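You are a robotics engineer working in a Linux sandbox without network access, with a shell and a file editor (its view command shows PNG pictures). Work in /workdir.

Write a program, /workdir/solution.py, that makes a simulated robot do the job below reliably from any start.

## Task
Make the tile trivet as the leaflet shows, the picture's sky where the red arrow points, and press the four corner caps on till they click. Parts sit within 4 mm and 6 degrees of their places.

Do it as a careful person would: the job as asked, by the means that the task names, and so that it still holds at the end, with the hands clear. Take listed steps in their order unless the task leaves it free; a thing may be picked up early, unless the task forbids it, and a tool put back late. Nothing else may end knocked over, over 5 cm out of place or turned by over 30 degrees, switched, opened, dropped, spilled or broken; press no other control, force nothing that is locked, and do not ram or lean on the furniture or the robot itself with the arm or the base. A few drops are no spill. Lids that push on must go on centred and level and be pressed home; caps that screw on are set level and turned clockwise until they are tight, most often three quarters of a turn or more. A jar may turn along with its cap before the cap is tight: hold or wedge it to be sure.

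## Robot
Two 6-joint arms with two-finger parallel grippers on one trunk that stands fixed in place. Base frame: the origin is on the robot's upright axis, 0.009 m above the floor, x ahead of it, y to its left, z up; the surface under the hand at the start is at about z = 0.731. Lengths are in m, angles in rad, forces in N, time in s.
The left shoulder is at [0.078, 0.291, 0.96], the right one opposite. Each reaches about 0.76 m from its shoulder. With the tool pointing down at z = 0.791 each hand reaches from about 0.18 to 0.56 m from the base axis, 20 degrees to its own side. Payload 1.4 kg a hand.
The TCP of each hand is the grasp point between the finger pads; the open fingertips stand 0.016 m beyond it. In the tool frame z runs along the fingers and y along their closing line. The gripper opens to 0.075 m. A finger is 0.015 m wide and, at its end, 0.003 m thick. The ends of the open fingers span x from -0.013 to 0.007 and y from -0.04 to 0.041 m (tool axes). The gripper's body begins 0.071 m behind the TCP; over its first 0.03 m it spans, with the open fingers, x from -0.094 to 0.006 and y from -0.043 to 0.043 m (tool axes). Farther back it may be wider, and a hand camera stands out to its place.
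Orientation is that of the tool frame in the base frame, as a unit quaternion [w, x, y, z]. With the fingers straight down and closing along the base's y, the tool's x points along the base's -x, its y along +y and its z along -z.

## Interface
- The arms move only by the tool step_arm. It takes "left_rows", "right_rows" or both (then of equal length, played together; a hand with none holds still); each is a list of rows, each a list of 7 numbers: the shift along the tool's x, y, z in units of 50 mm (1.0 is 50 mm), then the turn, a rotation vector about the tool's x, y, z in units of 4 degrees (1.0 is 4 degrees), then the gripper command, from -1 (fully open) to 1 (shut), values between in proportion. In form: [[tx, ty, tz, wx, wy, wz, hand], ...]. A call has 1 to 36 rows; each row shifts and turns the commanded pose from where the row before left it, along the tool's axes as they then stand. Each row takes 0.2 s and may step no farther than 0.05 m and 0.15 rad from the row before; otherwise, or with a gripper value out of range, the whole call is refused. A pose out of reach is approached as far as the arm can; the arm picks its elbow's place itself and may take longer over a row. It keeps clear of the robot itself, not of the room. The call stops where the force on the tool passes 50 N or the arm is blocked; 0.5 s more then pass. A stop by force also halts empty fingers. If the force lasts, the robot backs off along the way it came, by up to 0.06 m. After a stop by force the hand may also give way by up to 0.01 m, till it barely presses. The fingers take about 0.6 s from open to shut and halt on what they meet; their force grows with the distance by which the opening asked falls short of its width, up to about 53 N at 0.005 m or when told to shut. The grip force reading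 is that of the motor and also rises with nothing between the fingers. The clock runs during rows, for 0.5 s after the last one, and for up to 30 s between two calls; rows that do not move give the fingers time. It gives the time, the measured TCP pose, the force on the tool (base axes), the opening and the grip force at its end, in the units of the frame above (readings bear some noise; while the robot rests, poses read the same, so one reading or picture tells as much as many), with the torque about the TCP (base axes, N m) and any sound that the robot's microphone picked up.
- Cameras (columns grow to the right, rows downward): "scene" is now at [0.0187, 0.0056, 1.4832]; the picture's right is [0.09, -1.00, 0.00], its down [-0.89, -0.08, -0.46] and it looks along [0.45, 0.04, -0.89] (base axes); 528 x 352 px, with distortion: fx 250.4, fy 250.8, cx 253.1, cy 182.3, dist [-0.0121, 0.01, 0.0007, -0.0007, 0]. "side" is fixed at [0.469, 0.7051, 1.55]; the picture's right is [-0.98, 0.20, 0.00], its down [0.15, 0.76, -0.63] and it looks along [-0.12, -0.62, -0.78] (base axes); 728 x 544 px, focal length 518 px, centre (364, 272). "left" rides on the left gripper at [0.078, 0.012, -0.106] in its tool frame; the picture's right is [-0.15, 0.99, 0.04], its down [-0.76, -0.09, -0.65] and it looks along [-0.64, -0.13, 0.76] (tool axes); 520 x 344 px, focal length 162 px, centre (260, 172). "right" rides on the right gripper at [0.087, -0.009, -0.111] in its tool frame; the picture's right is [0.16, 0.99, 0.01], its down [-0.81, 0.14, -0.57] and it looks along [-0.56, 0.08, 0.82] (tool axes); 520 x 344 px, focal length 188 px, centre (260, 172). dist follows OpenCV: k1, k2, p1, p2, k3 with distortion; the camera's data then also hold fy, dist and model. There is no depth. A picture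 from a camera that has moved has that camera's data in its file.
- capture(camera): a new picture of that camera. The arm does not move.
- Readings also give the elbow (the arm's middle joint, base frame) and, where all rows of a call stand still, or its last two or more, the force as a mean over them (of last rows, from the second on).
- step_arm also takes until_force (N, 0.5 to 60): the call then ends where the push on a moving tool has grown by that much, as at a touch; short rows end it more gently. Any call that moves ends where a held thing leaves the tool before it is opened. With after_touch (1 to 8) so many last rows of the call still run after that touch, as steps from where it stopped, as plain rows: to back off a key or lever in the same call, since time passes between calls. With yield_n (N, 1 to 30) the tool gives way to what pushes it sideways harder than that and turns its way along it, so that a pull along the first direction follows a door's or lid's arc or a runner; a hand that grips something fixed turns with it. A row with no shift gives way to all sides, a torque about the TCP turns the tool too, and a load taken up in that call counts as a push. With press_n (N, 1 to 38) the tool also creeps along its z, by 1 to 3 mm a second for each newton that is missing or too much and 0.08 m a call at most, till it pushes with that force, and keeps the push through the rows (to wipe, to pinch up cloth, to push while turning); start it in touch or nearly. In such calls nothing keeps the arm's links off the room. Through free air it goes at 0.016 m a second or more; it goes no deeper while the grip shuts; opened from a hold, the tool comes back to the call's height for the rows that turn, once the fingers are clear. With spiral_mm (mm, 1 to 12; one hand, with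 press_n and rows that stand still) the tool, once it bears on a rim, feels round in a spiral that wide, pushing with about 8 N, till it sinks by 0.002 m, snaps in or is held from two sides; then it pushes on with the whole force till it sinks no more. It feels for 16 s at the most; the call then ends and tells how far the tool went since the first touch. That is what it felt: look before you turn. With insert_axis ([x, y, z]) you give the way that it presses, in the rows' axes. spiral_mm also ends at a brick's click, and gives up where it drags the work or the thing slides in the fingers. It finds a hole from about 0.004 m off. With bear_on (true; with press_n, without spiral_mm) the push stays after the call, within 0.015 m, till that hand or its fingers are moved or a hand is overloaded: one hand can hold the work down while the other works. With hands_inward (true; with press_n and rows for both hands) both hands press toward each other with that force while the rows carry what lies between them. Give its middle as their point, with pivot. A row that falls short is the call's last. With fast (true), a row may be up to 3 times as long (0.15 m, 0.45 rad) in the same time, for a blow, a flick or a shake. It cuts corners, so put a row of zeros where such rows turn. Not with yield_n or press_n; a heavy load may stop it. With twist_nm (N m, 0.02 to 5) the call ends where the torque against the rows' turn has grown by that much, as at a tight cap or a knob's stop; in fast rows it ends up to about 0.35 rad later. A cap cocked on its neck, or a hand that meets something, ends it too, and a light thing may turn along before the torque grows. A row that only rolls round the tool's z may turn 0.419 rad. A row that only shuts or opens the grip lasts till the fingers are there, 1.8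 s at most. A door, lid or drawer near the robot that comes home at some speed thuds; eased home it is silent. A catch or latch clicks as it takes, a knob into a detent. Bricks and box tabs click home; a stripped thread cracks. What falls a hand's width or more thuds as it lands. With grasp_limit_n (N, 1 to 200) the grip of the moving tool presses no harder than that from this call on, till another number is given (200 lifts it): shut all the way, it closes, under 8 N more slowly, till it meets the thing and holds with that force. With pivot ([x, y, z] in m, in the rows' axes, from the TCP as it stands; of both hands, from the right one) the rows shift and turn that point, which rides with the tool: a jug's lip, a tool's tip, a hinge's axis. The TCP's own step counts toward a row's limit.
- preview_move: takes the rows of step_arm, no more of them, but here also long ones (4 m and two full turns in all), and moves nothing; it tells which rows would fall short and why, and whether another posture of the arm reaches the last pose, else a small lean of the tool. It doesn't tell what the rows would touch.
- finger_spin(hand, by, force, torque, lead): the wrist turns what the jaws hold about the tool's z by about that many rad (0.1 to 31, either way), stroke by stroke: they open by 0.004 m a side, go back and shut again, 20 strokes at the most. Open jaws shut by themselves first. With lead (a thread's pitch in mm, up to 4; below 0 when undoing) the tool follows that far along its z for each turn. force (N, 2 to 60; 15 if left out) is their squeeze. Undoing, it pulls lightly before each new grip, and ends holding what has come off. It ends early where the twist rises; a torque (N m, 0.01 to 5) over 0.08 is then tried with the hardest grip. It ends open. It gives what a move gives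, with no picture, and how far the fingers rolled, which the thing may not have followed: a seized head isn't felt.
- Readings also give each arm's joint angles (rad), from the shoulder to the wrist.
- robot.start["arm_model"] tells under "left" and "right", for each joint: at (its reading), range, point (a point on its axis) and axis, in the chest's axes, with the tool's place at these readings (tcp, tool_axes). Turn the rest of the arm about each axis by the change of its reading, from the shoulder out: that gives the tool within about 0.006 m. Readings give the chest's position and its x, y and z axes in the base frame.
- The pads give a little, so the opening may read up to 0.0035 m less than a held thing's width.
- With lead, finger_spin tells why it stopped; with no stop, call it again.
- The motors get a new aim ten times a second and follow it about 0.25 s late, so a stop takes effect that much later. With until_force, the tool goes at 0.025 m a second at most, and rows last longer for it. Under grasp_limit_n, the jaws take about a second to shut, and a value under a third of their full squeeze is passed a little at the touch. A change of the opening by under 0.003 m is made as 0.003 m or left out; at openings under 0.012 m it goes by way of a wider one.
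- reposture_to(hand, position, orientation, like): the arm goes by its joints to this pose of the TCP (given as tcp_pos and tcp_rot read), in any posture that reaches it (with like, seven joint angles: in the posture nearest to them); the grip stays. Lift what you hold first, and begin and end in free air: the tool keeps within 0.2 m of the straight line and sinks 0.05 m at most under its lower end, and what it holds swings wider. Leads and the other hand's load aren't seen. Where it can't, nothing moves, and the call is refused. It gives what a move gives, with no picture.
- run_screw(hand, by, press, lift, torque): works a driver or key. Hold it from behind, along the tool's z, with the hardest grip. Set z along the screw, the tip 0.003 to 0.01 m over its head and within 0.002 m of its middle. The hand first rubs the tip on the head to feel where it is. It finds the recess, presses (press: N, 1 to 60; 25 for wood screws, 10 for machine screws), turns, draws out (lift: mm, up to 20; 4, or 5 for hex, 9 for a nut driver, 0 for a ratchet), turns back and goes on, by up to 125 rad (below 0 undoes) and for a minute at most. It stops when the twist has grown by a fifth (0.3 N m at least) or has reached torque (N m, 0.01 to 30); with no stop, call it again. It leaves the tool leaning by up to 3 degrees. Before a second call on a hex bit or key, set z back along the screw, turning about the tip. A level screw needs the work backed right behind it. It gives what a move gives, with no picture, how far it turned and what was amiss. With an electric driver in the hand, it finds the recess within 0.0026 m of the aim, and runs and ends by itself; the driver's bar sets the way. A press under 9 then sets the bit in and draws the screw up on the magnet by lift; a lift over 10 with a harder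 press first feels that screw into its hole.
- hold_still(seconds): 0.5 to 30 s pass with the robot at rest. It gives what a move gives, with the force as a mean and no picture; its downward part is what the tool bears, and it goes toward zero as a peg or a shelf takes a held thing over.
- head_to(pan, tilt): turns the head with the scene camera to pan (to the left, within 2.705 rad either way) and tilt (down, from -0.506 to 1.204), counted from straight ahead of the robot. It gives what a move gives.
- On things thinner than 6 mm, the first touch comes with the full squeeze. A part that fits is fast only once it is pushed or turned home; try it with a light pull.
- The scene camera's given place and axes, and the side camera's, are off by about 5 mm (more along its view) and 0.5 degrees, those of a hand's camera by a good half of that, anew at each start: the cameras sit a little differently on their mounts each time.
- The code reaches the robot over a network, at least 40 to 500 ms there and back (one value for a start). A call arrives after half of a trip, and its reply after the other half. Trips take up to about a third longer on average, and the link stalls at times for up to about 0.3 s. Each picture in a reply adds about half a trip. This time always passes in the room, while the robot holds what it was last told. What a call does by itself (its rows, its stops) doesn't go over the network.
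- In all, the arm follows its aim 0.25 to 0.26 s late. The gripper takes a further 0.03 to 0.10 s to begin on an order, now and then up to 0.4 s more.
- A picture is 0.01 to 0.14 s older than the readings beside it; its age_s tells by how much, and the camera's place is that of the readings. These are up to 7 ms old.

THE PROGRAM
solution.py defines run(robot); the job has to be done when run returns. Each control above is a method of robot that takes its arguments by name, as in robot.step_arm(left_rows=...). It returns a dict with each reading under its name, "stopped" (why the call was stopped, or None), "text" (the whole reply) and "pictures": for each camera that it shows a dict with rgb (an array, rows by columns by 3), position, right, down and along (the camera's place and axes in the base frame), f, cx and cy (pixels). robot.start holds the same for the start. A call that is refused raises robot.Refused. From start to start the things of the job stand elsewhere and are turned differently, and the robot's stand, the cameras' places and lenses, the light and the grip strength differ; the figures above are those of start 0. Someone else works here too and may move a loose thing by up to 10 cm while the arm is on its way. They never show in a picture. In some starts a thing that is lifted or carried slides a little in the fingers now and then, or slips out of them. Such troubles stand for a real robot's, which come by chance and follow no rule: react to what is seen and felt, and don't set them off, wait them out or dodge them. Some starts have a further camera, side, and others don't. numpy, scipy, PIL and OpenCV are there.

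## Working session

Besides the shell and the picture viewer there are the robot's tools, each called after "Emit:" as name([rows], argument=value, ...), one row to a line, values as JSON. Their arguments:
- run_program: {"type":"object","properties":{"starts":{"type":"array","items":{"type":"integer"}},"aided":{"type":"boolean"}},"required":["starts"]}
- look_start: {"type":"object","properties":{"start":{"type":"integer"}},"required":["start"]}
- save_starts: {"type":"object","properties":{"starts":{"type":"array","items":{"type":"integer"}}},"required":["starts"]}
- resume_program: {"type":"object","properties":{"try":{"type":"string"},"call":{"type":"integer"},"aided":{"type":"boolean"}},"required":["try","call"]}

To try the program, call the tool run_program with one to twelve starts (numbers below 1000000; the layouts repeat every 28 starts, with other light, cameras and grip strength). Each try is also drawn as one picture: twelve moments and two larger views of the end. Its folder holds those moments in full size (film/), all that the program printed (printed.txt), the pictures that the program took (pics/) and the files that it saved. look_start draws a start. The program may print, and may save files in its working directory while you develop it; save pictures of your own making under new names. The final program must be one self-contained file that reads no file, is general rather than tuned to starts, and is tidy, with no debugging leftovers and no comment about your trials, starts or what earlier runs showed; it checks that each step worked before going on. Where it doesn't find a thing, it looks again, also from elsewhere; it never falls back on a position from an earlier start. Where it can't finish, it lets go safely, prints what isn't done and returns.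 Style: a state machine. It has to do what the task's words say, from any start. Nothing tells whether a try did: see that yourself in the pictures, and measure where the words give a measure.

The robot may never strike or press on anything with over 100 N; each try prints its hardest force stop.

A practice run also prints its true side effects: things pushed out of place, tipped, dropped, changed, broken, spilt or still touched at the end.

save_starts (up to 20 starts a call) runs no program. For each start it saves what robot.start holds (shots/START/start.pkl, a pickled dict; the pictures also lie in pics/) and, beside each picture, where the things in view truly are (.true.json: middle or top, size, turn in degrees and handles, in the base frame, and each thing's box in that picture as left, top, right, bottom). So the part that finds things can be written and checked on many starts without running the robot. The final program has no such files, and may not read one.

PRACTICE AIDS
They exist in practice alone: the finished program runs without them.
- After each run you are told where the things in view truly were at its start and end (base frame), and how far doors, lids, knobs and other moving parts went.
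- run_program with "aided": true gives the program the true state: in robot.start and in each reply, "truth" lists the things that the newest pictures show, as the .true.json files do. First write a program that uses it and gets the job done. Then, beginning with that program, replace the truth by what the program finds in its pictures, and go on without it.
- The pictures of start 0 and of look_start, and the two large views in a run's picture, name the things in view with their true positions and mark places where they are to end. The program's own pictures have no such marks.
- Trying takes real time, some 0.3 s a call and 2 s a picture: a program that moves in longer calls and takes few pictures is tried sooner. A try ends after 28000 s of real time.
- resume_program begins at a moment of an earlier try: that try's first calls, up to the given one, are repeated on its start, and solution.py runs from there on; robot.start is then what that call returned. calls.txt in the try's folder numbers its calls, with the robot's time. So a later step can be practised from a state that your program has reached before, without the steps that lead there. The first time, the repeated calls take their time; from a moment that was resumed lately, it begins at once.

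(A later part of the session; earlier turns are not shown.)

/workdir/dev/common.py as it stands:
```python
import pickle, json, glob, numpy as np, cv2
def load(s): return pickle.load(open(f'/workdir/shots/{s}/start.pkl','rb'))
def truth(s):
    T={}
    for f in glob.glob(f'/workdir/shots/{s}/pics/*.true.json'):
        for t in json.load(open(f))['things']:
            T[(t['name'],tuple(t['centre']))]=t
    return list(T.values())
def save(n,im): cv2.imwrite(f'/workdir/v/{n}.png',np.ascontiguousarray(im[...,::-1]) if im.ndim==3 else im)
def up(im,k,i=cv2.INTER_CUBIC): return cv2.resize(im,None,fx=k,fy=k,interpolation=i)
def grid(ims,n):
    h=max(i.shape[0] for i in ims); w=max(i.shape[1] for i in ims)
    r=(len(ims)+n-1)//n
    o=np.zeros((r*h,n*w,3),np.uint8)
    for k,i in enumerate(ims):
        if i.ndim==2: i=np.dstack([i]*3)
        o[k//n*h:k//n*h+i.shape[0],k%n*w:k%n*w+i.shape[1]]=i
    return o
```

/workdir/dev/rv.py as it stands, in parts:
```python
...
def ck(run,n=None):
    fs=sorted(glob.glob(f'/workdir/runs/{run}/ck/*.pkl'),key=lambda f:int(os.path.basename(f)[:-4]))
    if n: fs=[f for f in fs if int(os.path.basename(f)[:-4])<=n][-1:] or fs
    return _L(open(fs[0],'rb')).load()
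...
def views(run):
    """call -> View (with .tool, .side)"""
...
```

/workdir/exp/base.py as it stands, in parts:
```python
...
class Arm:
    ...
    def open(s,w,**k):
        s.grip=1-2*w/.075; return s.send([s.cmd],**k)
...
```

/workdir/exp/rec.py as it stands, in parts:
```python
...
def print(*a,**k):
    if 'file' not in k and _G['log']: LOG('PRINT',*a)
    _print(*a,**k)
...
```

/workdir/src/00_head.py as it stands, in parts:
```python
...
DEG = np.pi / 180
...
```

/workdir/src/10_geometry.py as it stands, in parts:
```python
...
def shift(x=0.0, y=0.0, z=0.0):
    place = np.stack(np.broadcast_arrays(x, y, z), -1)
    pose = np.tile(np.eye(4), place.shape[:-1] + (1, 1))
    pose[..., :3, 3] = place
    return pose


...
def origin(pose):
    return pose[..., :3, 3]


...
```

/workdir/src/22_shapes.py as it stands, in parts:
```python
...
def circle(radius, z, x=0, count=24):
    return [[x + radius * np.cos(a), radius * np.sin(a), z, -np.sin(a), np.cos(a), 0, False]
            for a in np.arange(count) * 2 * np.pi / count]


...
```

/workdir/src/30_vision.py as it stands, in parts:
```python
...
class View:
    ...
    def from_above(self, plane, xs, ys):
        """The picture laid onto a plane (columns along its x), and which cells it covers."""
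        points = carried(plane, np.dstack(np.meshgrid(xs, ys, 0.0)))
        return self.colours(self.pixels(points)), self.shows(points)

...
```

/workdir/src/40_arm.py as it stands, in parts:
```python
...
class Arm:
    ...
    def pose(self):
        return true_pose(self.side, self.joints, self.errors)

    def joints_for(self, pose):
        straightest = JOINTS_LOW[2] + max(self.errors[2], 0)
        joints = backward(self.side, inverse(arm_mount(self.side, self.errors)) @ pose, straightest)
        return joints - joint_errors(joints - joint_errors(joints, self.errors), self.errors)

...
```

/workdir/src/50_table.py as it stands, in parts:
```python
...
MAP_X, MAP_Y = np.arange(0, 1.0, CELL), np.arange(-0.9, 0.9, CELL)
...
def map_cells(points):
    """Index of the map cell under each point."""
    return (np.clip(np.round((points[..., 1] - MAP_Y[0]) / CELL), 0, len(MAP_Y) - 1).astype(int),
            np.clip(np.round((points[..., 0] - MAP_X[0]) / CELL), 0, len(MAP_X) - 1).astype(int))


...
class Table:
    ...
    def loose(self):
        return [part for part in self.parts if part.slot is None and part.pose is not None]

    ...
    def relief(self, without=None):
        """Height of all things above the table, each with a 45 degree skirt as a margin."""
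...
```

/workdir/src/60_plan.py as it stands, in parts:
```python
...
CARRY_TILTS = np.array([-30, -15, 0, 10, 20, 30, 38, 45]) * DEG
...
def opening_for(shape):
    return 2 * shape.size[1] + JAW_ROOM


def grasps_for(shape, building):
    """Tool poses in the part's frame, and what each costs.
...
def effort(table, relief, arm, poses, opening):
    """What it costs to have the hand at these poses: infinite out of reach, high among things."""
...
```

View /workdir/v/a.png

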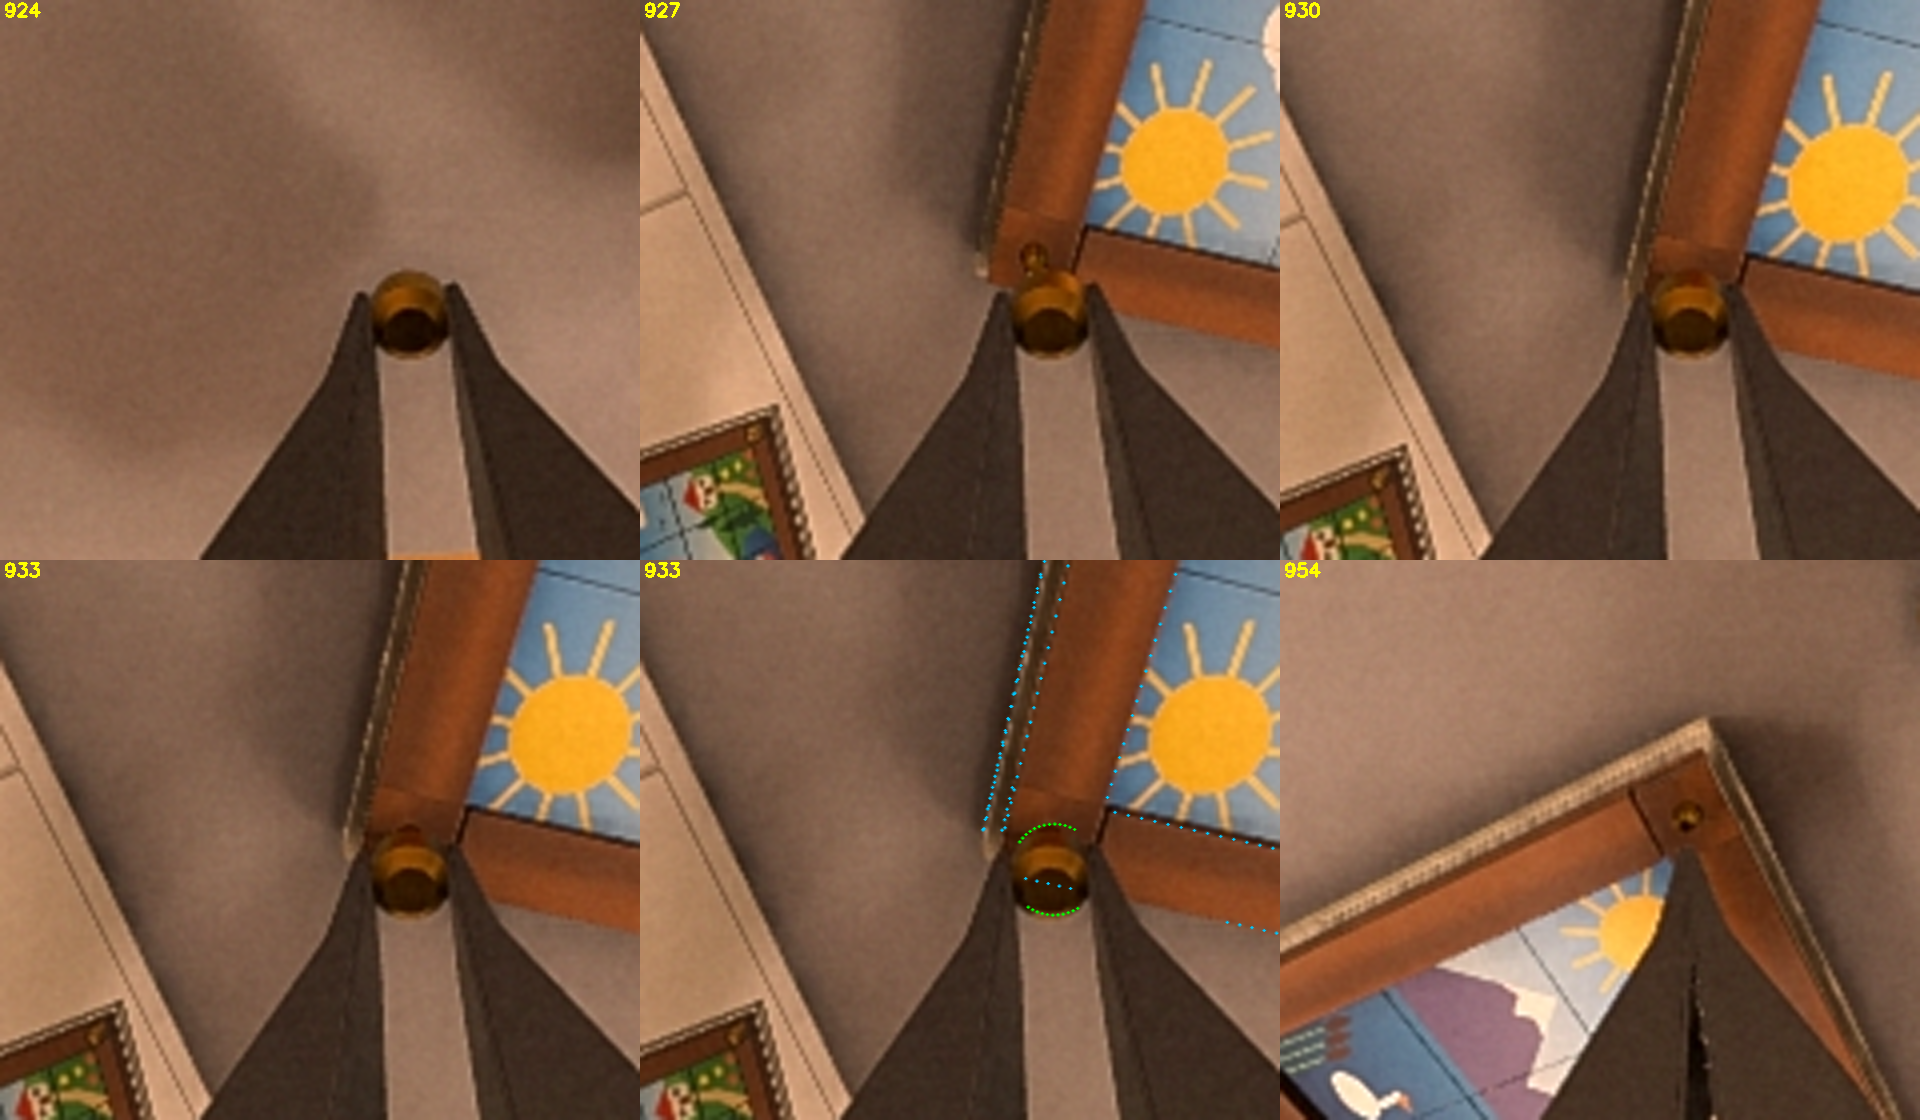

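```bash
cd /workdir && cat > dev/caps.py <<'EOF'
import sys,re,glob
for run in sys.argv[1:]:
    L=[re.sub(r' +',' ',l).replace('[ ','[').replace(' ]',']').strip() for l in open(f'/workdir/runs/{run}/log.txt')]
    print('==',run); kind=''; 
    for i,l in enumerate(L):
        if 'STATE move ' in l: kind=l.split(' ',4)[4]; looks=0
        if 'fit board' in l: looks=looks+1 if kind else 0
        if 'nudge [0. 0. -15.]' in l.replace('-0.','0.') and (sys.argv[0] and 'cap' in kind):
            o=lambda s:' '.join(s.split('[')[1].split()[:3])
            out=[l.split()[0],kind.split()[0],kind.split('->')[1],'looks',looks,'|',o(L[i-1]),'=>',o(L[i+1]),'F',l.split('[')[-1]]
            j=i+1
            while j<len(L) and any(w in L[j] for w in('offset','stir')):
                if 'stir' in L[j]: out+=['S',o(L[j+1])]
                j+=1
            while j<len(L) and any(w in L[j] for w in('press','!!')):
                if 'True' in L[j]: out+=['SNAP',L[j].split()[2]]; break
                j+=1
            print(*out); looks=0
EOF
python dev/caps.py 017_start0 018_start18 018_start3 018_start13 018_start5
```

```text
== 017_start0
1147 left  [490.3 206.2] -85 tilt -0.0 looks 3 | 0.3 -0. -0.5 => 0. -0.3 -1.1 F -1.6 1.4 4.6] SNAP 12
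1183 right  [505.9 8.7] -85 tilt 10.0 looks 7 | 0.3 0.3 -1.4 => -1.5 3.2 5.8 F 0.7 -0.2 2.1]
1208 right  [505.9 8.7] -85 tilt 10.0 looks 8 | 0.5 -0.2 -0.1 => -0.7 -0.4 0.6 F -1.2 0.1 0.6] SNAP 22
1244 left  [354.4 -6.1] -84 tilt -0.0 looks 6 | 0.8 0.5 -1.3 => 1.3 0.8 1. F -1.9 0. 6.7] SNAP 12
1274 left  [334.1 191.3] 76 tilt -30.0 looks 2 | -0.2 -0.7 1.1 => -0.3 -1.2 1.1 F -1.5 -1.4 6.2] SNAP 12
== 018_start18
934 left  [558.7 118.5] -12 tilt 10.0 looks 3 | -1. -0.4 -0.4 => 0.9 -1. 7.9 F 1.2 1. 3.8] S 1.7 -1.4 8.2 S 3.6 -3.6 8.4 S 2.5 -3.6 8.6 S 5.5 -8. 2.2
1023 left  [560.5 117.9] -53 tilt 10.0 looks 4 | 0.6 -0.6 0.4 => -0.4 -1.7 0.5 F -0.4 0. 3.4] SNAP 22
1047 right  [473.2 -96.2] -113 tilt -0.0 looks 2 | -0.1 -0.1 0.9 => 0.1 0.2 4.3 F -1.2 -1.1 1.8] S -0.5 -0.5 -0.9 SNAP 22
1076 right  [307.9 -27.1] -113 tilt -0.0 looks 2 | 0.3 -0. 0. => -0.7 -1.6 -0.2 F 0.7 1.6 2.2] SNAP 22
== 018_start3
1095 left  [424.8 247.3] -64 tilt -0.0 looks 6 | 0.6 0.1 0.4 => 0.8 0.7 -0.1 F 0.3 -0.3 2.1] SNAP 12
1138 left  [512.8 62.1] 156 tilt 10.0 looks 8 | -0.1 0.5 1. => -2.7 0.1 8. F 2.3 -0.9 3.4] S -3.8 0.5 7.8 S -4.5 -0.3 8. S -5.6 -6. 5.1 S -1.4 -7.7 1.
1243 right  [513.8 60.] -65 tilt -25.0 looks 6 | -0.5 0.8 0.6 => -0.7 3.8 4.2 F -1. -0.4 1.3] S -0.8 3. -0.3 SNAP 22
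1275 left  [369.7 -7.] -65 tilt -25.0 looks 4 | -0.8 -1. 0.3 => 0.1 -0.5 7.3 F -2.5 2.3 5.7] S 3. 1.5 7.2 S -1.5 4.7 0.4
1367 left  [370.8 -7.7] -65 tilt -0.0 looks 2 | -0.3 -0.4 -1. => 2.1 0.5 6.5 F -0.3 1.3 3.9] S 2.2 1.6 7. S 2.7 1.3 6.9 S 2.5 3.2 7.1 S 4. 3.6 7.1
1376 left  [370.8 -7.7] -65 tilt -0.0 looks 2 | 0.2 -0.4 0.8 => -0.5 -0.8 6.4 F -0.2 0. 5.5] S -0.1 -0.4 6.7 S 0.2 -0.4 6.6 S 0.3 0.1 6.5 S 3. 0.5 6.4
1386 left  [370.8 -7.7] -65 tilt -0.0 looks 2 | -0.1 0.4 0.3 => -0. 0.7 6.4 F 0.4 0.1 3.] S 1.1 1.5 6.6 S 1.6 2.7 7.4 S 1.4 3.3 6.9 S 1. 3. 7.
1404 left  [370.8 -7.7] -65 tilt -0.0 looks 5 | 0.7 1.2 -1.1 => 1.7 1.4 6.5 F 0.5 -0.8 5.5] S 1.9 3. 6.7 S 2.3 2.6 6.5 S 2.5 3. 6.8 S 1.9 4.1 6.6
1458 left  [370.6 -7.8] -65 tilt -0.0 looks 6 | -0.7 0.8 -1.4 => 2.2 1.4 6.2 F -2.5 2.3 2.9] S 2.5 1.3 6.9 S 3.2 3.1 7.1 S 3.6 2.8 7. S 4.2 4.4 7.2
1468 left  [370.6 -7.8] -65 tilt -0.0 looks 2 | 0.7 0.2 0.2 => 1.2 0.2 7. F -0.3 1. 5.2] S 1.1 0.7 7.5 S 0.8 1.8 7.5 S 1.2 2.6 7.6 S 1.7 2.8 7.7
1478 left  [370.6 -7.8] -65 tilt -0.0 looks 2 | 0.9 -0.2 -0.4 => 0.1 -0.4 6.9 F 0.2 -2.8 4.3] S -0.1 0.6 6.8 S -0.1 1.3 6.9 S 0. 2.3 7. S 0.5 2.4 7.2
1488 left  [370.6 -7.8] -65 tilt -0.0 looks 2 | 0.3 0.5 -0.8 => 2.6 1.3 6.6 F -0.4 2. 4.] S 2.9 2. 7.1 S 3.3 2.4 7. S 3. 3.8 7.1 S 2.8 3.9 7.1
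1539 left  [370.4 -8.] -65 tilt -0.0 looks 5 | 0.4 0.2 -1.6 => 0.2 0.3 5.1 F -1.1 0.9 4.8] S 0.4 0.6 6. S 0.9 1.6 5.7 S 4. 7.1 4. S 3.6 8.1 4.2
1566 left  [370.4 -8.] -65 tilt -0.0 looks 8 | -0.2 -1.1 -1.1 => 0.4 -0.8 5.7 F 1. -0.3 3.7] S 1.8 0.7 5.7 S 2.3 1.1 6. S 2.6 1.4 6.2 S 4.9 7.2 4.7
1576 left  [370.4 -8.] -65 tilt -0.0 looks 2 | -0.4 -0.5 0.7 => 1.4 0.4 5.9 F 0.7 -1.6 2.9] S 2.2 0.9 6.4 S 1.7 1.1 5.8 S 1.9 1.7 6.4 S 3.9 10.5 0.2
== 018_start13
1239 right  [528.1 -72.3] 41 tilt -0.0 looks 4 | -0.5 0.3 -2.2 => 1.1 0.1 2.1 F 1.1 -0.3 2.8] SNAP 30
1268 right  [566.6 -276.8] -79 tilt -0.0 looks 3 | 0.7 0. 0.5 => 0.2 0.1 0.5 F 0.1 -0.4 2.1] SNAP 22
1327 right  [407.9 -306.5] 41 tilt -0.0 looks 6 | 0.4 1.5 -0.4 => 0.6 0.7 0.6 F -0.3 -1.3 3.3] SNAP 22
== 018_start5
1012 right  [418. -234.1] 128 tilt -0.0 looks 3 | 0.3 0.2 0.2 => -0. -0.2 1. F -0.4 -0.3 3.5] SNAP 22
1042 right  [277.2 -51.4] 128 tilt -0.0 looks 4 | -0.7 -0.4 -0.1 => -0.8 -0.9 0.9 F -1.1 0.1 3.1] SNAP 30
1140 left  [418.9 58.1] 128 tilt -0.0 looks 4 | 1. 0.3 -0.5 => -1.5 -0.4 7.8 F -1. 1.7 5.2] S -2. -0.5 8.1 S -2.5 -0.8 8.1 S -2.1 1.7 8. S 3. 8.2 -0.2
1244 left  [419.9 57.3] 127 tilt -0.0 looks 8 | -0. -0.8 -0.9 => -2.4 -1.9 7.8 F 0.4 1.2 2.] S -3.3 -1. 8.1 S -3.9 -1.9 8.5 S -2.9 0.5 7.9 S -2.4 7.9 0.4
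1347 left  [419.8 57.1] 127 tilt -0.0 looks 5 | 0.4 -1.1 0.1 => -0.4 -0.4 1.2 F -1.3 0.6 1.5] SNAP 30
1397 right  [560. -126.2] 147 tilt 10.0 looks 4 | -0.3 0.6 1.9 => -1.8 -1.3 3.9 F 0.3 0.7 0.7] S -1.8 -1.6 2.6 SNAP 30
```

```bash
cd /workdir && grep -l spiral exp/* dev/* ; ./lg 018_start3 1253 1376 'fit cap' | cut -c1-60 | tr '\n' ';'; ./lg 018_start5 1119 1350 'fit cap' | cut -c1-60 | awk '{print $1,$NF}' | tr '\n' ';'; python dev/replay.py 018_start3 220,120,320,200,4,4 -1116 -1137 1137 -1256 -1274 1274 -1363 -1366 1366 -1375 -1385 -1094
```

```text
exp/e7.py
1256 fit cap [-0.1 0 0 0 0 0] 0.75;1258 fit cap [0.2 0.4 0 0 0 0] 0.77;1263 fit cap [0.3 0.7 0 0 0 0] 0.59;1266 fit cap [-1.1 0.3 0 0 0 0] 0.76;1268 fit cap [0.9 0.2 0 0 0 0] 0.62;1271 fit cap [0.7 0.6 0 0 0 0] 0.74;1274 fit cap [-0.1 -0.8 0 0 0 0] 0.71;1323 fit cap [0.1 0 0 0 0 0] 0.83;1325 fit cap [-0.2 -0.4 0 0 0 0] 0.93;1329 fit cap [-0.4 0.5 0 0 0 0] 0.95;1350 fit cap [0.4 0.3 0 0 0 0] 1.0;1352 fit cap [0.4 0.3 0 0 0 0] 0.98;1354 fit cap [0.2 0.5 0 0 0 0] 0.88;1356 fit cap [0.5 -0.1 0 0 0 0] 0.88;1360 fit cap [0 -0.1 0 0 0 0] 1.0;1363 fit cap [-0.5 -0.1 0 0 0 0] 1.0;1366 fit cap [0.2 -0.2 0 0 0 0] 0.81;1373 fit cap [0.1 -0.4 0 0 0 0] 0.95;1375 fit cap [-0.1 -0.7 0 0 0 0] 0.8;1122 0.98;1124 0.68;1128 0.59;1131 0.48;1134 0.78;1137 0.83;1139 0.79;1191 0.88;1193 0.74;1198 0.83;1220 0.96;1222 0.7;1226 0.83;1229 0.5;1231 1.0;1234 0.9;1237 0.87;1240 0.95;1243 0.9;1297 0.76;1299 0.85;1301 0.74;1306 0.88;1328 0.98;1330 0.72;1335 0.76;1338 0.75;1340 0.62;1343 0.91;1346 0.96;
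```

View /workdir/v/a.png

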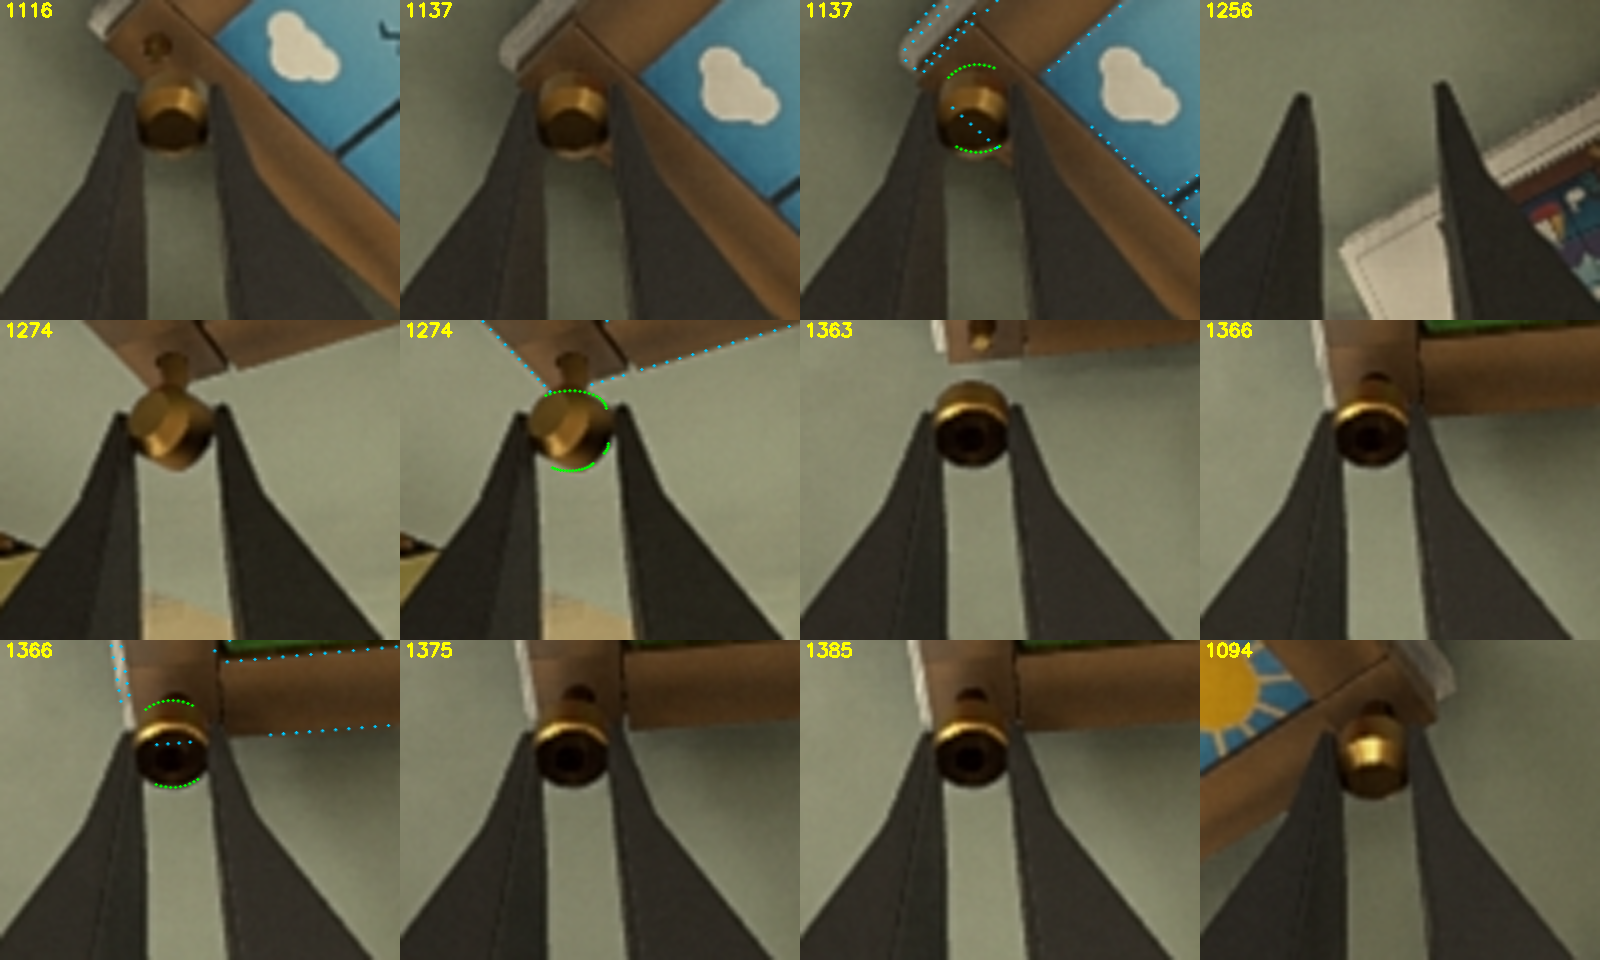

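```bash
cd /workdir && grep -n -B3 -A6 spiral exp/e7.py | head -60; grep -l -r "first touch" runs/*/printed.txt runs/*/log.txt runs/*/calls.txt 2>/dev/null
```

```text
15-            place=job.align(arm,raised(slot,.012),.8*MM)@slot
16-            arm.nudge(-UP*.012,.003); job.offset(arm,place); arm.look()
17-            if i: 
18:                press(arm,30,spiral_mm=4); job.offset(arm,place); arm.look()
19-                press(arm,36,10); job.offset(arm,place); arm.look()
20-            else:
21-                for f in 6,12,20,28,36: press(arm,f,8); job.offset(arm,place)
22-            arm.look(); job.let_go(arm,.03); c.part.slot=slot; job.sight_board(arm,arm.look())
23-        except (Setback,job.robot.Refused) as e: print(e); job.recover()
24-    job.survey()
runs/016_start15/log.txt
```

```bash
cd /workdir && grep -n -B4 -A6 "first touch" runs/016_start15/log.txt | sed 's/  */ /g' | cut -c1-260 | head -60; ./lg 018_start13 1335 1375 | cut -c1-150 | head -70
```

```text
46-425 fit board [-2.4 0.5 2.1 -0.1 0.1 -0.1] 0.56
47-426 nudge [ -0. -0. -12.] -> [ -0.5 -0.3 -11.7] [-0. 0. 0.2] [-0.2 -0.5 1.4]
48-426 offset [ 0.5 -0.1 0.5 0.5 -0.2 0.5]
49-428 press 30 {'spiral_mm': 4} [ 0.3 1.4 -0.4] [0. 0.6 0.9] [-1.9, -1.3, 10.2] 15.8
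50:428 TEXT ['time_s: 564.6', 'the right tool went since the first touch: [0.0002, -0.0002, -0.0001]'] ['stopped', 'text', 'time_s', 'the right tool went since the first touch', 'truth', 'pictures']
51-428 offset [-1.1 -0.3 0.1 -1.1 -0.6 0. ]
52-430 !! None ['heard: snap']
53-430 press 36 {} [-1.6 -0.7 -6.6] [ 1.2 1. -1.1] [-8.7, -4.7, 32.0] 15.8
54-430 TEXT ['time_s: 567.3', 'heard: snap'] ['stopped', 'text', 'time_s', 'heard', 'truth', 'pictures']
55-430 offset [-0.2 -2.1 -6.3 -0.2 -2.1 -6.8]
56-432 let_go
1335 fit board [1.1 -1.3 0 0 0 0.2] 0.7
1335 STATE plan cap t=1853 real=1745
1335 STATE draw_in cap t=1853 real=1746
1335 STATE move 3.95 right cap [662 -22] 0 -> [605.6 -42.5] 0 tilt -0.0
1335 drag
1335 travel right [650.3 -27.4 818.6] [0.4 1.1 1.1 0.2 0.1 -1.5]
1337 go [0.9 1.1 2.6] left [-0.1 -0.7 2] [0.1 0.2 0]
1338 search cap [0 0 0] 0.72
1338 fit cap [0.7 0 0 0 0 0] 0.69
1339 go [-0.6 0.6 -26.8] left [-0.2 -0.4 -2.7] [-0.1 -0.2 0]
1340 search cap [0 0 0] 0.71
1340 fit cap [0.5 -0.5 0 0 0 0] 0.6
1341 go [-1.6 -0.1 -14.9] left [1.8 -1.8 1.5] [-0.2 -0.3 -0.3]
1342 go [1.8 -1.8 1.5] left [-1.6 -0.2 0.1] [0.3 0.3 0.3]
1342 touch_down
1343 nudge [0 0 -5] -> [0.5 -0.8 -2.9] [-0.1 -0.1 0] [-0.8 0.2 0.2]
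1344 nudge [0 0 -2] -> [0.6 0.2 -0.9] [-0.2 0.1 0.1] [-0.6 -0.9 0.4]
1345 nudge [0 0 -2] -> [1.2 0.5 -0.2] [-0.4 0 0] [-0.9 0.7 -0.1]
1346 nudge [0 0 -9] -> [4.4 1.6 -0.7] [-1.4 -0.1 -0.1] [0.7 0.4 0.5]
1347 nudge [-63.9 -23.3 0] -> [-68.1 -25.9 -9] [1.7 -0.1 0.3] [2.7 -0.2 -0.7]
1348 go [0 0 30] left [1.5 0.6 4.3] [-0.4 0.1 -0.1]
1348 STATE survey cap t=1874 real=1761
1348 travel right [200 -560 976] [-1.1 0.3 1.6 1.3 0 0]
1350 go [-3.7 1.2 -0.7] left [0.5 1.3 -2.3] [-0.1 0.5 0]
1351 fit board [1 0 0 0 0 0] 0.7
1351 FOUND 1 0.68 cap 661,-22,0 0 0.82
1351 STATE plan cap t=1880 real=1765
1351 STATE draw_in cap t=1880 real=1766
1351 STATE move 3.95 right cap [662 -22] 0 -> [605.6 -42.5] 0 tilt -0.0
1351 drag
1351 travel right [650.3 -27.4 818.6] [0.4 1.1 1.1 0.2 0.1 -1.5]
1353 go [3.7 -6 -2.7] left [0.1 1 -1] [-0.1 0.2 0]
1354 search cap [-1.5 0 0] 0.74
1354 fit cap [0.1 -0.3 0 0 0 0] 0.69
1355 go [-1.2 1.7 -29.8] left [-0.8 1.8 -1.1] [0 0.2 -0.1]
1356 search cap [0 0 0] 0.68
1356 fit cap [0 -0.1 0 0 0 0] 0.69
1357 go [-2.1 3.2 -1.1] left [3.2 -1.1 6.3] [-0.6 -0.6 0.2]
1358 search cap [-4.5 1.5 0] 0.77
1358 fit cap [-1.2 -0.3 0 0 0 0] 0.54
1359 go [0.5 -3.1 6.3] left [-1.3 -1.6 -3.7] [0.4 0.3 -0.1]
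1360 search cap [6 0 0] 0.69
1360 fit cap [0.3 -0.4 0 0 0 0] 0.69
1361 go [3.8 -0.9 -3.7] left [-1.2 2.2 -4.1] [0.5 0.4 -0.2]
1362 search cap [-1.5 1.5 0] 0.7
1362 fit cap [-0.1 -0.2 0 0 0 0] 0.6
1363 go [-4.9 4.2 -4.1] left [0.5 -1.9 0.5] [-0.3 -0.6 0.3]
1364 search cap [0 1.5 0] 0.75
1364 fit cap [-0.1 -0.2 0 0 0 0] 0.8
1365 go [2.6 -2.4 -11.7] left [0.4 1.3 1.9] [0.2 0 -0.4]
1366 go [0.4 1.3 1.9] left [-0.4 1.5 0.4] [0 0.2 -0.2]
1366 touch_down
1367 nudge [0 0 -5] -> [0.4 0.1 -3.6] [0.1 0 -0.1] [-0.4 -0.1 0.5]
1368 nudge [0 0 -2] -> [1.1 0.6 0.1] [-0.2 0 0] [0.6 0.1 -0.4]
1369 nudge [0 0 -9] -> [4.5 1.7 -1.7] [-1.3 0 0] [-0.4 -0.3 1.2]
1370 nudge [-63.9 -23.3 0] -> [-68.5 -23.8 -8.6] [1.6 -0.3 0.1] [0.9 0.8 -0.1]
1371 go [0 0 30] left [1.3 0.3 1.6] [-0.3 0 0.2]
1371 STATE survey cap t=1905 real=1784
1371 travel right [200 -560 976] [-1.1 0.3 1.6 1.3 0 0]
1373 go [0.3 -0.2 1] left [-0.5 0.9 -1.3] [0.2 0.3 0]
1374 fit board [1 -1.5 0 0 0 0] 0.71
1374 FOUND 1 0.68 cap 666,-18,0 0 0.80
1374 STATE plan cap t=1910 real=1788
1374 STATE draw_in cap t=1910 real=1790
1374 STATE move 4.05 right cap [667 -18] 0 -> [587 -18] 0 tilt -0.0
1374 drag
1374 travel right [655.3 -23.5 818.6] [0.5 1.1 1.1 0.2 0 1.5]
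```

```bash
cd /workdir; python dev/replay.py 018_start13 200,110,330,230,3,4 -1338 1340 -1354 1356 1358 1360 1362 1364; ./lg 018_start13 0 9999 'STATE draw_in' | head -5;  ./lg 018_start3 0 9999 'STATE draw_in' | head
```

```text
574 STATE draw_in tile 1 of row 2 t=787 real=689
682 STATE draw_in tile 2 of row 2 t=945 real=826
939 STATE draw_in tile 2 of row 3 t=1301 real=1142
1335 STATE draw_in cap t=1853 real=1746
1351 STATE draw_in cap t=1880 real=1766
412 STATE draw_in tile 3 of row 1 t=617 real=536
806 STATE draw_in tile 2 of row 3 t=1191 real=1040
830 STATE draw_in tile 2 of row 3 t=1228 real=1071
```

View /workdir/v/a.png

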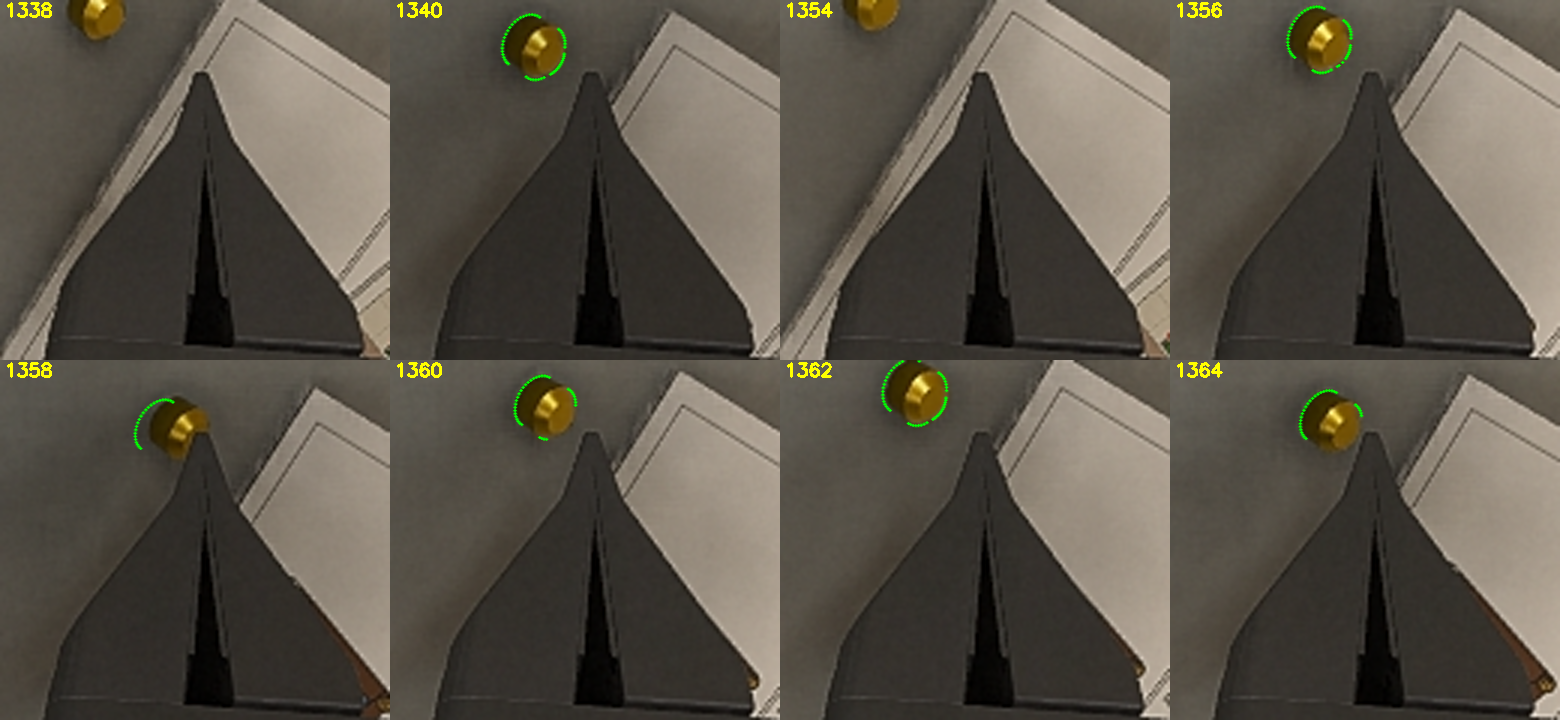

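```bash
cd /workdir && cat dev/lib.py; cat > dev/c1.py <<'EOF'
from rv import *
J=ck('018_start13',1335); T=J['table']; p=T.loose()[0]
for a in T.arms:
    g,c=grasps_for(p.shape,False); e=effort(T,T.relief(p),a,p.pose@g,opening_for(p.shape)); e0=effort(T,0*T.relief(p),a,p.pose@g,opening_for(p.shape))
    for i in (c+e0).argsort()[:5]: print(a.side,i//8*20,CARRY_TILTS[i%8]/DEG,c[i],e[i],e0[i],a.joints_for(p.pose@g[i]))
r=T.relief(p); im=cv2.applyColorMap(np.uint8(np.clip(r*4000,0,255)),cv2.COLORMAP_JET)[...,::-1].copy()
y,x=map_cells(origin(p.pose)); cv2.circle(im,(int(x),int(y)),4,(255,255,255))
V=views('018_start13'); v=V[1335]
save('a',np.hstack([im,v.from_above(shift(z=T.height),MAP_X,MAP_Y)[0].astype(np.uint8)])[::-1])
EOF
cd dev && python c1.py; cd ..; for a in "018_start13 574 600" "018_start13 682 700" "018_start13 939 960" "018_start3 412 430" "018_start3 806 850"; do ./lg $a 'STATE move|nudge|FOUND' | cut -c1-120; done
```

```text
import glob,sys,os,pickle,json,time
for _f in sorted(glob.glob('/workdir/src/*.py')): exec(compile(open(_f).read(),_f,'exec'))
from common import load,truth,save,up,grid
np.set_printoptions(precision=2,suppress=True,linewidth=200)
left 0 -29.999999999999996 1.0966227112321507 inf inf [-0.41  1.5   0.43  1.73 -0.2   0.33]
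left 0 -14.999999999999998 0.2741556778080377 inf inf [-0.43  1.43  0.42  1.55 -0.11  0.39]
left 0 0.0 0.0 inf inf [-0.46  1.4   0.42  1.35  0.    0.43]
left 0 10.0 0.12184696791468343 inf inf [-0.48  1.38  0.42  1.2   0.08  0.44]
left 0 20.0 0.4873878716587337 inf inf [-0.5   1.39  0.42  1.04  0.17  0.45]
right 20 45.0 2.4674011002723395 9.23538403314226 0.07521692290053394 [ 0.45  1.25  0.84  0.21 -0.04 -0.05]
right 40 45.0 2.4674011002723395 9.716417664276936 0.5562505540352101 [0.39 1.28 0.78 0.26 0.25 0.24]
right 0 0.0 0.0 inf inf [ 0.41  1.39  0.42  1.29  0.04 -0.38]
right 0 -29.999999999999996 1.0966227112321507 inf inf [ 0.37  1.5   0.42  1.69  0.22 -0.29]
right 0 20.0 0.4873878716587337 inf inf [ 0.45  1.38  0.42  0.98 -0.11 -0.4 ]
574 FOUND 1 0.68 t1r2 458,-123,13 -81 0.69
574 STATE move 0.29 right tile 1 of row 2 [458 -123.7] -81 -> [442.7 -136.5] -81 tilt -0.0
583 nudge [0 0 -5] -> [0 -0.5 -6.5] [0 0.2 0.1] [-1.1 -1.2 0.3]
584 nudge [0 0 -2] -> [0.7 0.5 -0.6] [0.1 -0.1 0] [-0.1 -0.5 0.6]
585 nudge [0 0 -2] -> [0.1 0 -0.6] [0.1 -0.1 -0.1] [-1.6 -0.2 1.1]
586 nudge [0 0 -2] -> [0.5 0.4 0.4] [0.1 -0.1 0.1] [0.4 0.5 1.5]
587 nudge [0 0 -9] -> [-0.2 -0.1 -1.1] [0 0 0] [-0.3 0.3 4.9]
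588 nudge [-21.4 -18 0] -> [-7.3 -9.3 0.8] [2.2 -3 -0.1] [0.7 2.6 5.3]
593 STATE move_over tile 1 of row 2 t=816 real=714
593 STATE move 4.36 right tile 1 of row 2 [440.7 -135.7] -81 -> [420 -20] 180 tilt -0.0
682 STATE move 9.75 left tile 2 of row 2 [758 46] -111 -> [681.4 110.3] -111 tilt -0.0
689 nudge [0 0 -5] -> [1.1 0.1 -1.5] [-0.5 0.2 0] [-0.4 0.4 0.4]
690 nudge [0 0 -2] -> [0.4 -0.1 -0.1] [-0.3 0 -0.1] [-0.4 0.5 0.6]
691 nudge [0 0 -9] -> [3.4 -1.9 0.4] [-1.3 -0.2 0.1] [2.4 -1.2 0.3]
692 nudge [-82.7 69.4 0] -> [-82 67.6 -0.6] [-0.4 -0.5 0.4] [0.4 -0.8 0]
697 STATE move_over tile 2 of row 2 t=977 real=850
697 STATE move 7.06 left tile 2 of row 2 [684.9 112.1] -112 -> [460 40] 150 tilt -45.0
939 STATE move 8.45 left tile 2 of row 3 [772.5 156.6] -69 -> [678.5 190.8] -69 tilt -0.0
949 nudge [0 0 -5] -> [0 0 -3.4] [0 0 0] [-1.6 0.3 0.8]
950 nudge [0 0 -2] -> [1.3 -0.6 -0.7] [-0.3 -0.1 -0.1] [-0.8 0.8 0]
951 nudge [0 0 -2] -> [1 -0.5 0] [-0.3 -0.1 0] [-1.8 0.4 -0.1]
952 nudge [0 0 -9] -> [3.7 -0.7 -0.9] [-1.3 0 -0.1] [-1.3 1.5 1.1]
953 nudge [-101.5 36.9 0] -> [-100.6 35.9 0.7] [-0.7 0.1 0.2] [1 -1.1 0.4]
958 STATE move_over tile 2 of row 3 t=1335 real=1167
958 STATE move 7.14 left tile 2 of row 3 [683.5 194.1] -69 -> [440 60] 150 tilt -45.0
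412 STATE move 4.28 right tile 3 of row 1 [731.9 -312.1] 144 -> [651.9 -312.1] 144 tilt -0.0
424 nudge [0 0 -5] -> [0.7 0.3 -1] [0.2 -0.1 0.2] [-0.5 0.5 0.3]
425 nudge [0 0 -2] -> [1 -0.1 -0.4] [0.3 0 -0.1] [-1.5 -0.3 -0.3]
426 nudge [0 0 -9] -> [3.4 0.1 -0.8] [1.1 0 0.2] [-1.3 -0.4 1]
427 nudge [-88 0 0] -> [-83.3 -1.4 0.5] [0.7 -0.1 -0.2] [0.8 0.3 0.9]
806 STATE move 6.35 right tile 2 of row 3 [770 -210] -66 -> [690 -210] -66 tilt -0.0
815 nudge [0 0 -5] -> [2.9 0.1 -0.3] [-0.5 0 0] [-1.8 0 1]
816 nudge [0 0 -2] -> [1.4 0.3 -0.6] [-0.4 -0.1 0] [-2.8 0.6 1.1]
817 nudge [0 0 -2] -> [0.2 0.4 0.3] [-0.1 0.1 -0.1] [0 0.5 0.1]
818 nudge [0 0 -9] -> [4.4 0.6 -0.5] [-1.4 0.1 -0.1] [-0.1 -0.6 0.9]
819 nudge [-88 0 0] -> [-91.3 -2.1 -9.9] [1.4 -0.2 0.3] [2.3 -0.1 -0.9]
824 FOUND 1 0.68 t2r3 none
830 FOUND 3 0.68 t2r3 766,-214,0 -65 0.50
830 STATE move 5.73 right tile 2 of row 3 [766 -214] -66 -> [686 -214] -66 tilt -0.0
837 nudge [0 0 -5] -> [1.9 0.2 0.1] [-0.6 0 0] [-1.1 0 0.6]
838 nudge [0 0 -2] -> [1.6 0.2 -0.6] [-0.6 0 0.1] [-1.7 0.1 1.3]
839 nudge [0 0 -2] -> [1.1 -0.2 0] [-0.3 -0.1 0] [-2.2 0.5 1.2]
840 nudge [0 0 -9] -> [3.8 0.4 -0.5] [-1.2 0 0] [-0.3 0.1 1.1]
841 nudge [-88 0 0] -> [-86.5 -1.5 -0.4] [-0.1 0.1 0.2] [2.4 0.5 -0.7]
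846 STATE move_over tile 2 of row 3 t=1257 real=1093
846 STATE move 6.56 right tile 2 of row 3 [683.4 -206] -66 -> [360 -100] -150 tilt -38.0
```

View /workdir/v/a.png

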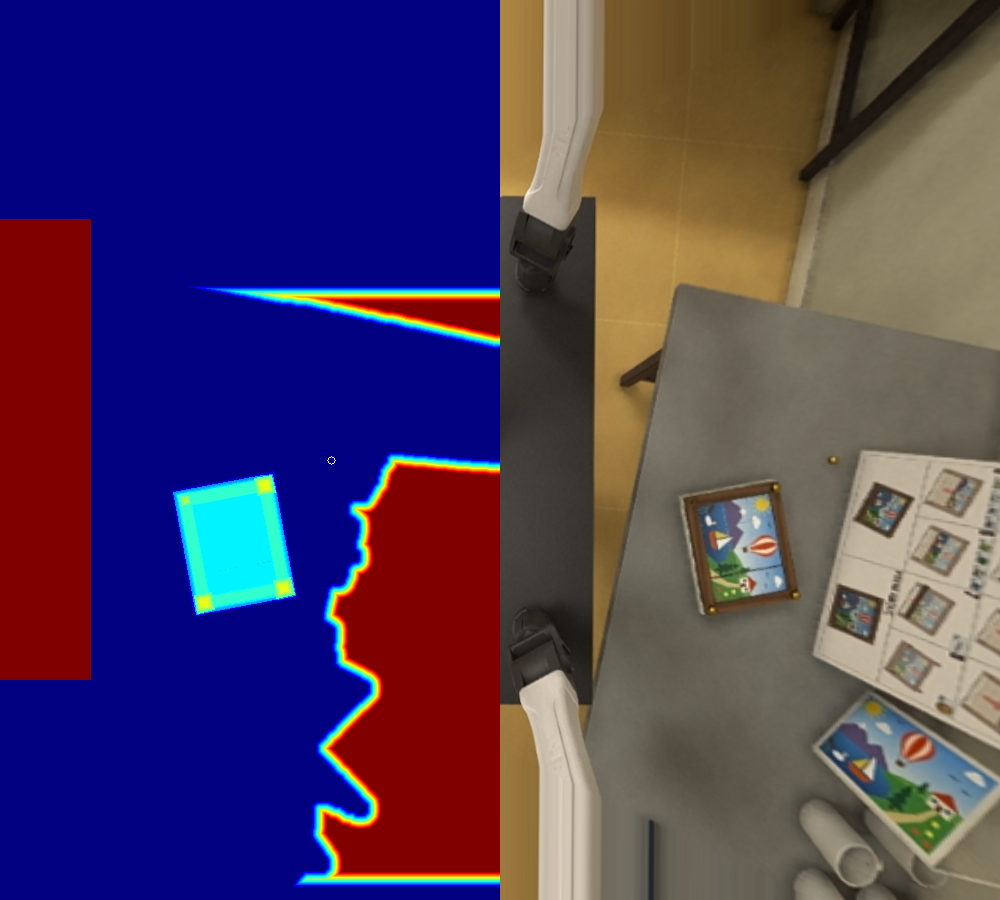

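```bash
cd /workdir && cat dev/t8.py; ls shots | tr '\n' ' '; ls dev; cat dev/common.py
```

```text
from lib import *
from t5 import Fake
names='sun cloud balloon birds peak ridge basket house swan boat fir path'.split()
def world(st):
    """table from the start's scene picture (surface), parts from the truth"""
    tr=truth(st); b=[t for t in tr if 'board' in t['name']][0]; k=(b['size'][0]+b['size'][1])/.436; z=b['foot_top_z'][0]
    T=Table([],k,level(*b['centre'][:2],z+.014*k,b['yaw']*DEG)); T.arms=[Arm(Fake(),h) for h in SHOULDERS]
    for a in T.arms: a.mount=shift(.083,0,-.108)
    for i,p in enumerate(T.parts):
        c=[t for t in tr if t['name']==(names[i]+' tile' if i<12 else p.name)]
        if c: p.pose=level(*c[0]['centre'][:2],z,c[0]['yaw']*DEG); tr.remove(c[0])
    T.bare=np.outer((MAP_Y>-.65)&(MAP_Y<b['centre'][1]+.42),(MAP_X>.19)&(MAP_X<.9)); T.find_fixtures(); return T
if __name__=='__main__':
  f=lambda q:''.join('X' if x>9 else str(int(x)) for x in q)
  for st in range(28):
    T=world(st); o=[]; t=time.time()
    for p in T.loose():
        e=easiest_grasp(T,p,p.pose[None])[0]
        if e>AWKWARD_GRASP:
            m=best_drag(T,p); o.append('%s%s:%.0f drag %.0f %s'%(p.name[:5],origin(p.pose)[:2],e,m.cost,(origin(m.goal)-origin(p.pose))[:2]))
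    S=leaflet(T.unit); q=step_costs(T,S,T.board.pose[None])[:,0]
    if q.max()>AWKWARD_SLOT:
        m,sw=best_tow(T,S); o.insert(0,'TOW %.0f %s %d %s clear %d'%(m.cost,(origin(m.goal)-origin(T.board.pose))[:2],wrapped(heading(m.goal)-heading(T.board.pose))/DEG,f(step_costs(T,S,m.goal[None])[:,0]),len(T.lying_in(sw))))
    print(st,origin(T.board.pose)[:2],round(heading(T.board.pose)/DEG),f(q),*o,'%.0fs'%(time.time()-t))
0 1 10 11 12 13 14 15 16 17 18 19 2 20 21 22 23 24 25 26 27 28 29 3 30 31 32 33 34 35 36 37 38 39 4 5 6 7 8 9 b1.py
b2.py
b3.py
b4.py
c1.py
cal.py
cal0.pkl
cal10.pkl
cal2.py
cal21.pkl
cal3.py
caps.py
common.py
d7.pkl
fine.py
fine2.py
j1.py
j2.py
j3.py
j4.py
j5.py
j6.py
lib.py
m1.py
m2.py
m3.py
m4.py
m5.py
m6.py
pic.npy
picture2.txt
replay.py
rv.py
s0.pkl
s10.pkl
s21.pkl
sub.py
t1.py
t2.py
t3.py
t4.py
t5.py
t6.py
t7.py
t8.py
tex.py
tex2.py
tr.py
import pickle, json, glob, numpy as np, cv2
def load(s): return pickle.load(open(f'/workdir/shots/{s}/start.pkl','rb'))
def truth(s):
    T={}
    for f in glob.glob(f'/workdir/shots/{s}/pics/*.true.json'):
        for t in json.load(open(f))['things']:
            T[(t['name'],tuple(t['centre']))]=t
    return list(T.values())
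def save(n,im): cv2.imwrite(f'/workdir/v/{n}.png',np.ascontiguousarray(im[...,::-1]) if im.ndim==3 else im)
def up(im,k,i=cv2.INTER_CUBIC): return cv2.resize(im,None,fx=k,fy=k,interpolation=i)
def grid(ims,n):
    h=max(i.shape[0] for i in ims); w=max(i.shape[1] for i in ims)
    r=(len(ims)+n-1)//n
    o=np.zeros((r*h,n*w,3),np.uint8)
    for k,i in enumerate(ims):
        if i.ndim==2: i=np.dstack([i]*3)
        o[k//n*h:k//n*h+i.shape[0],k%n*w:k%n*w+i.shape[1]]=i
    return o
```

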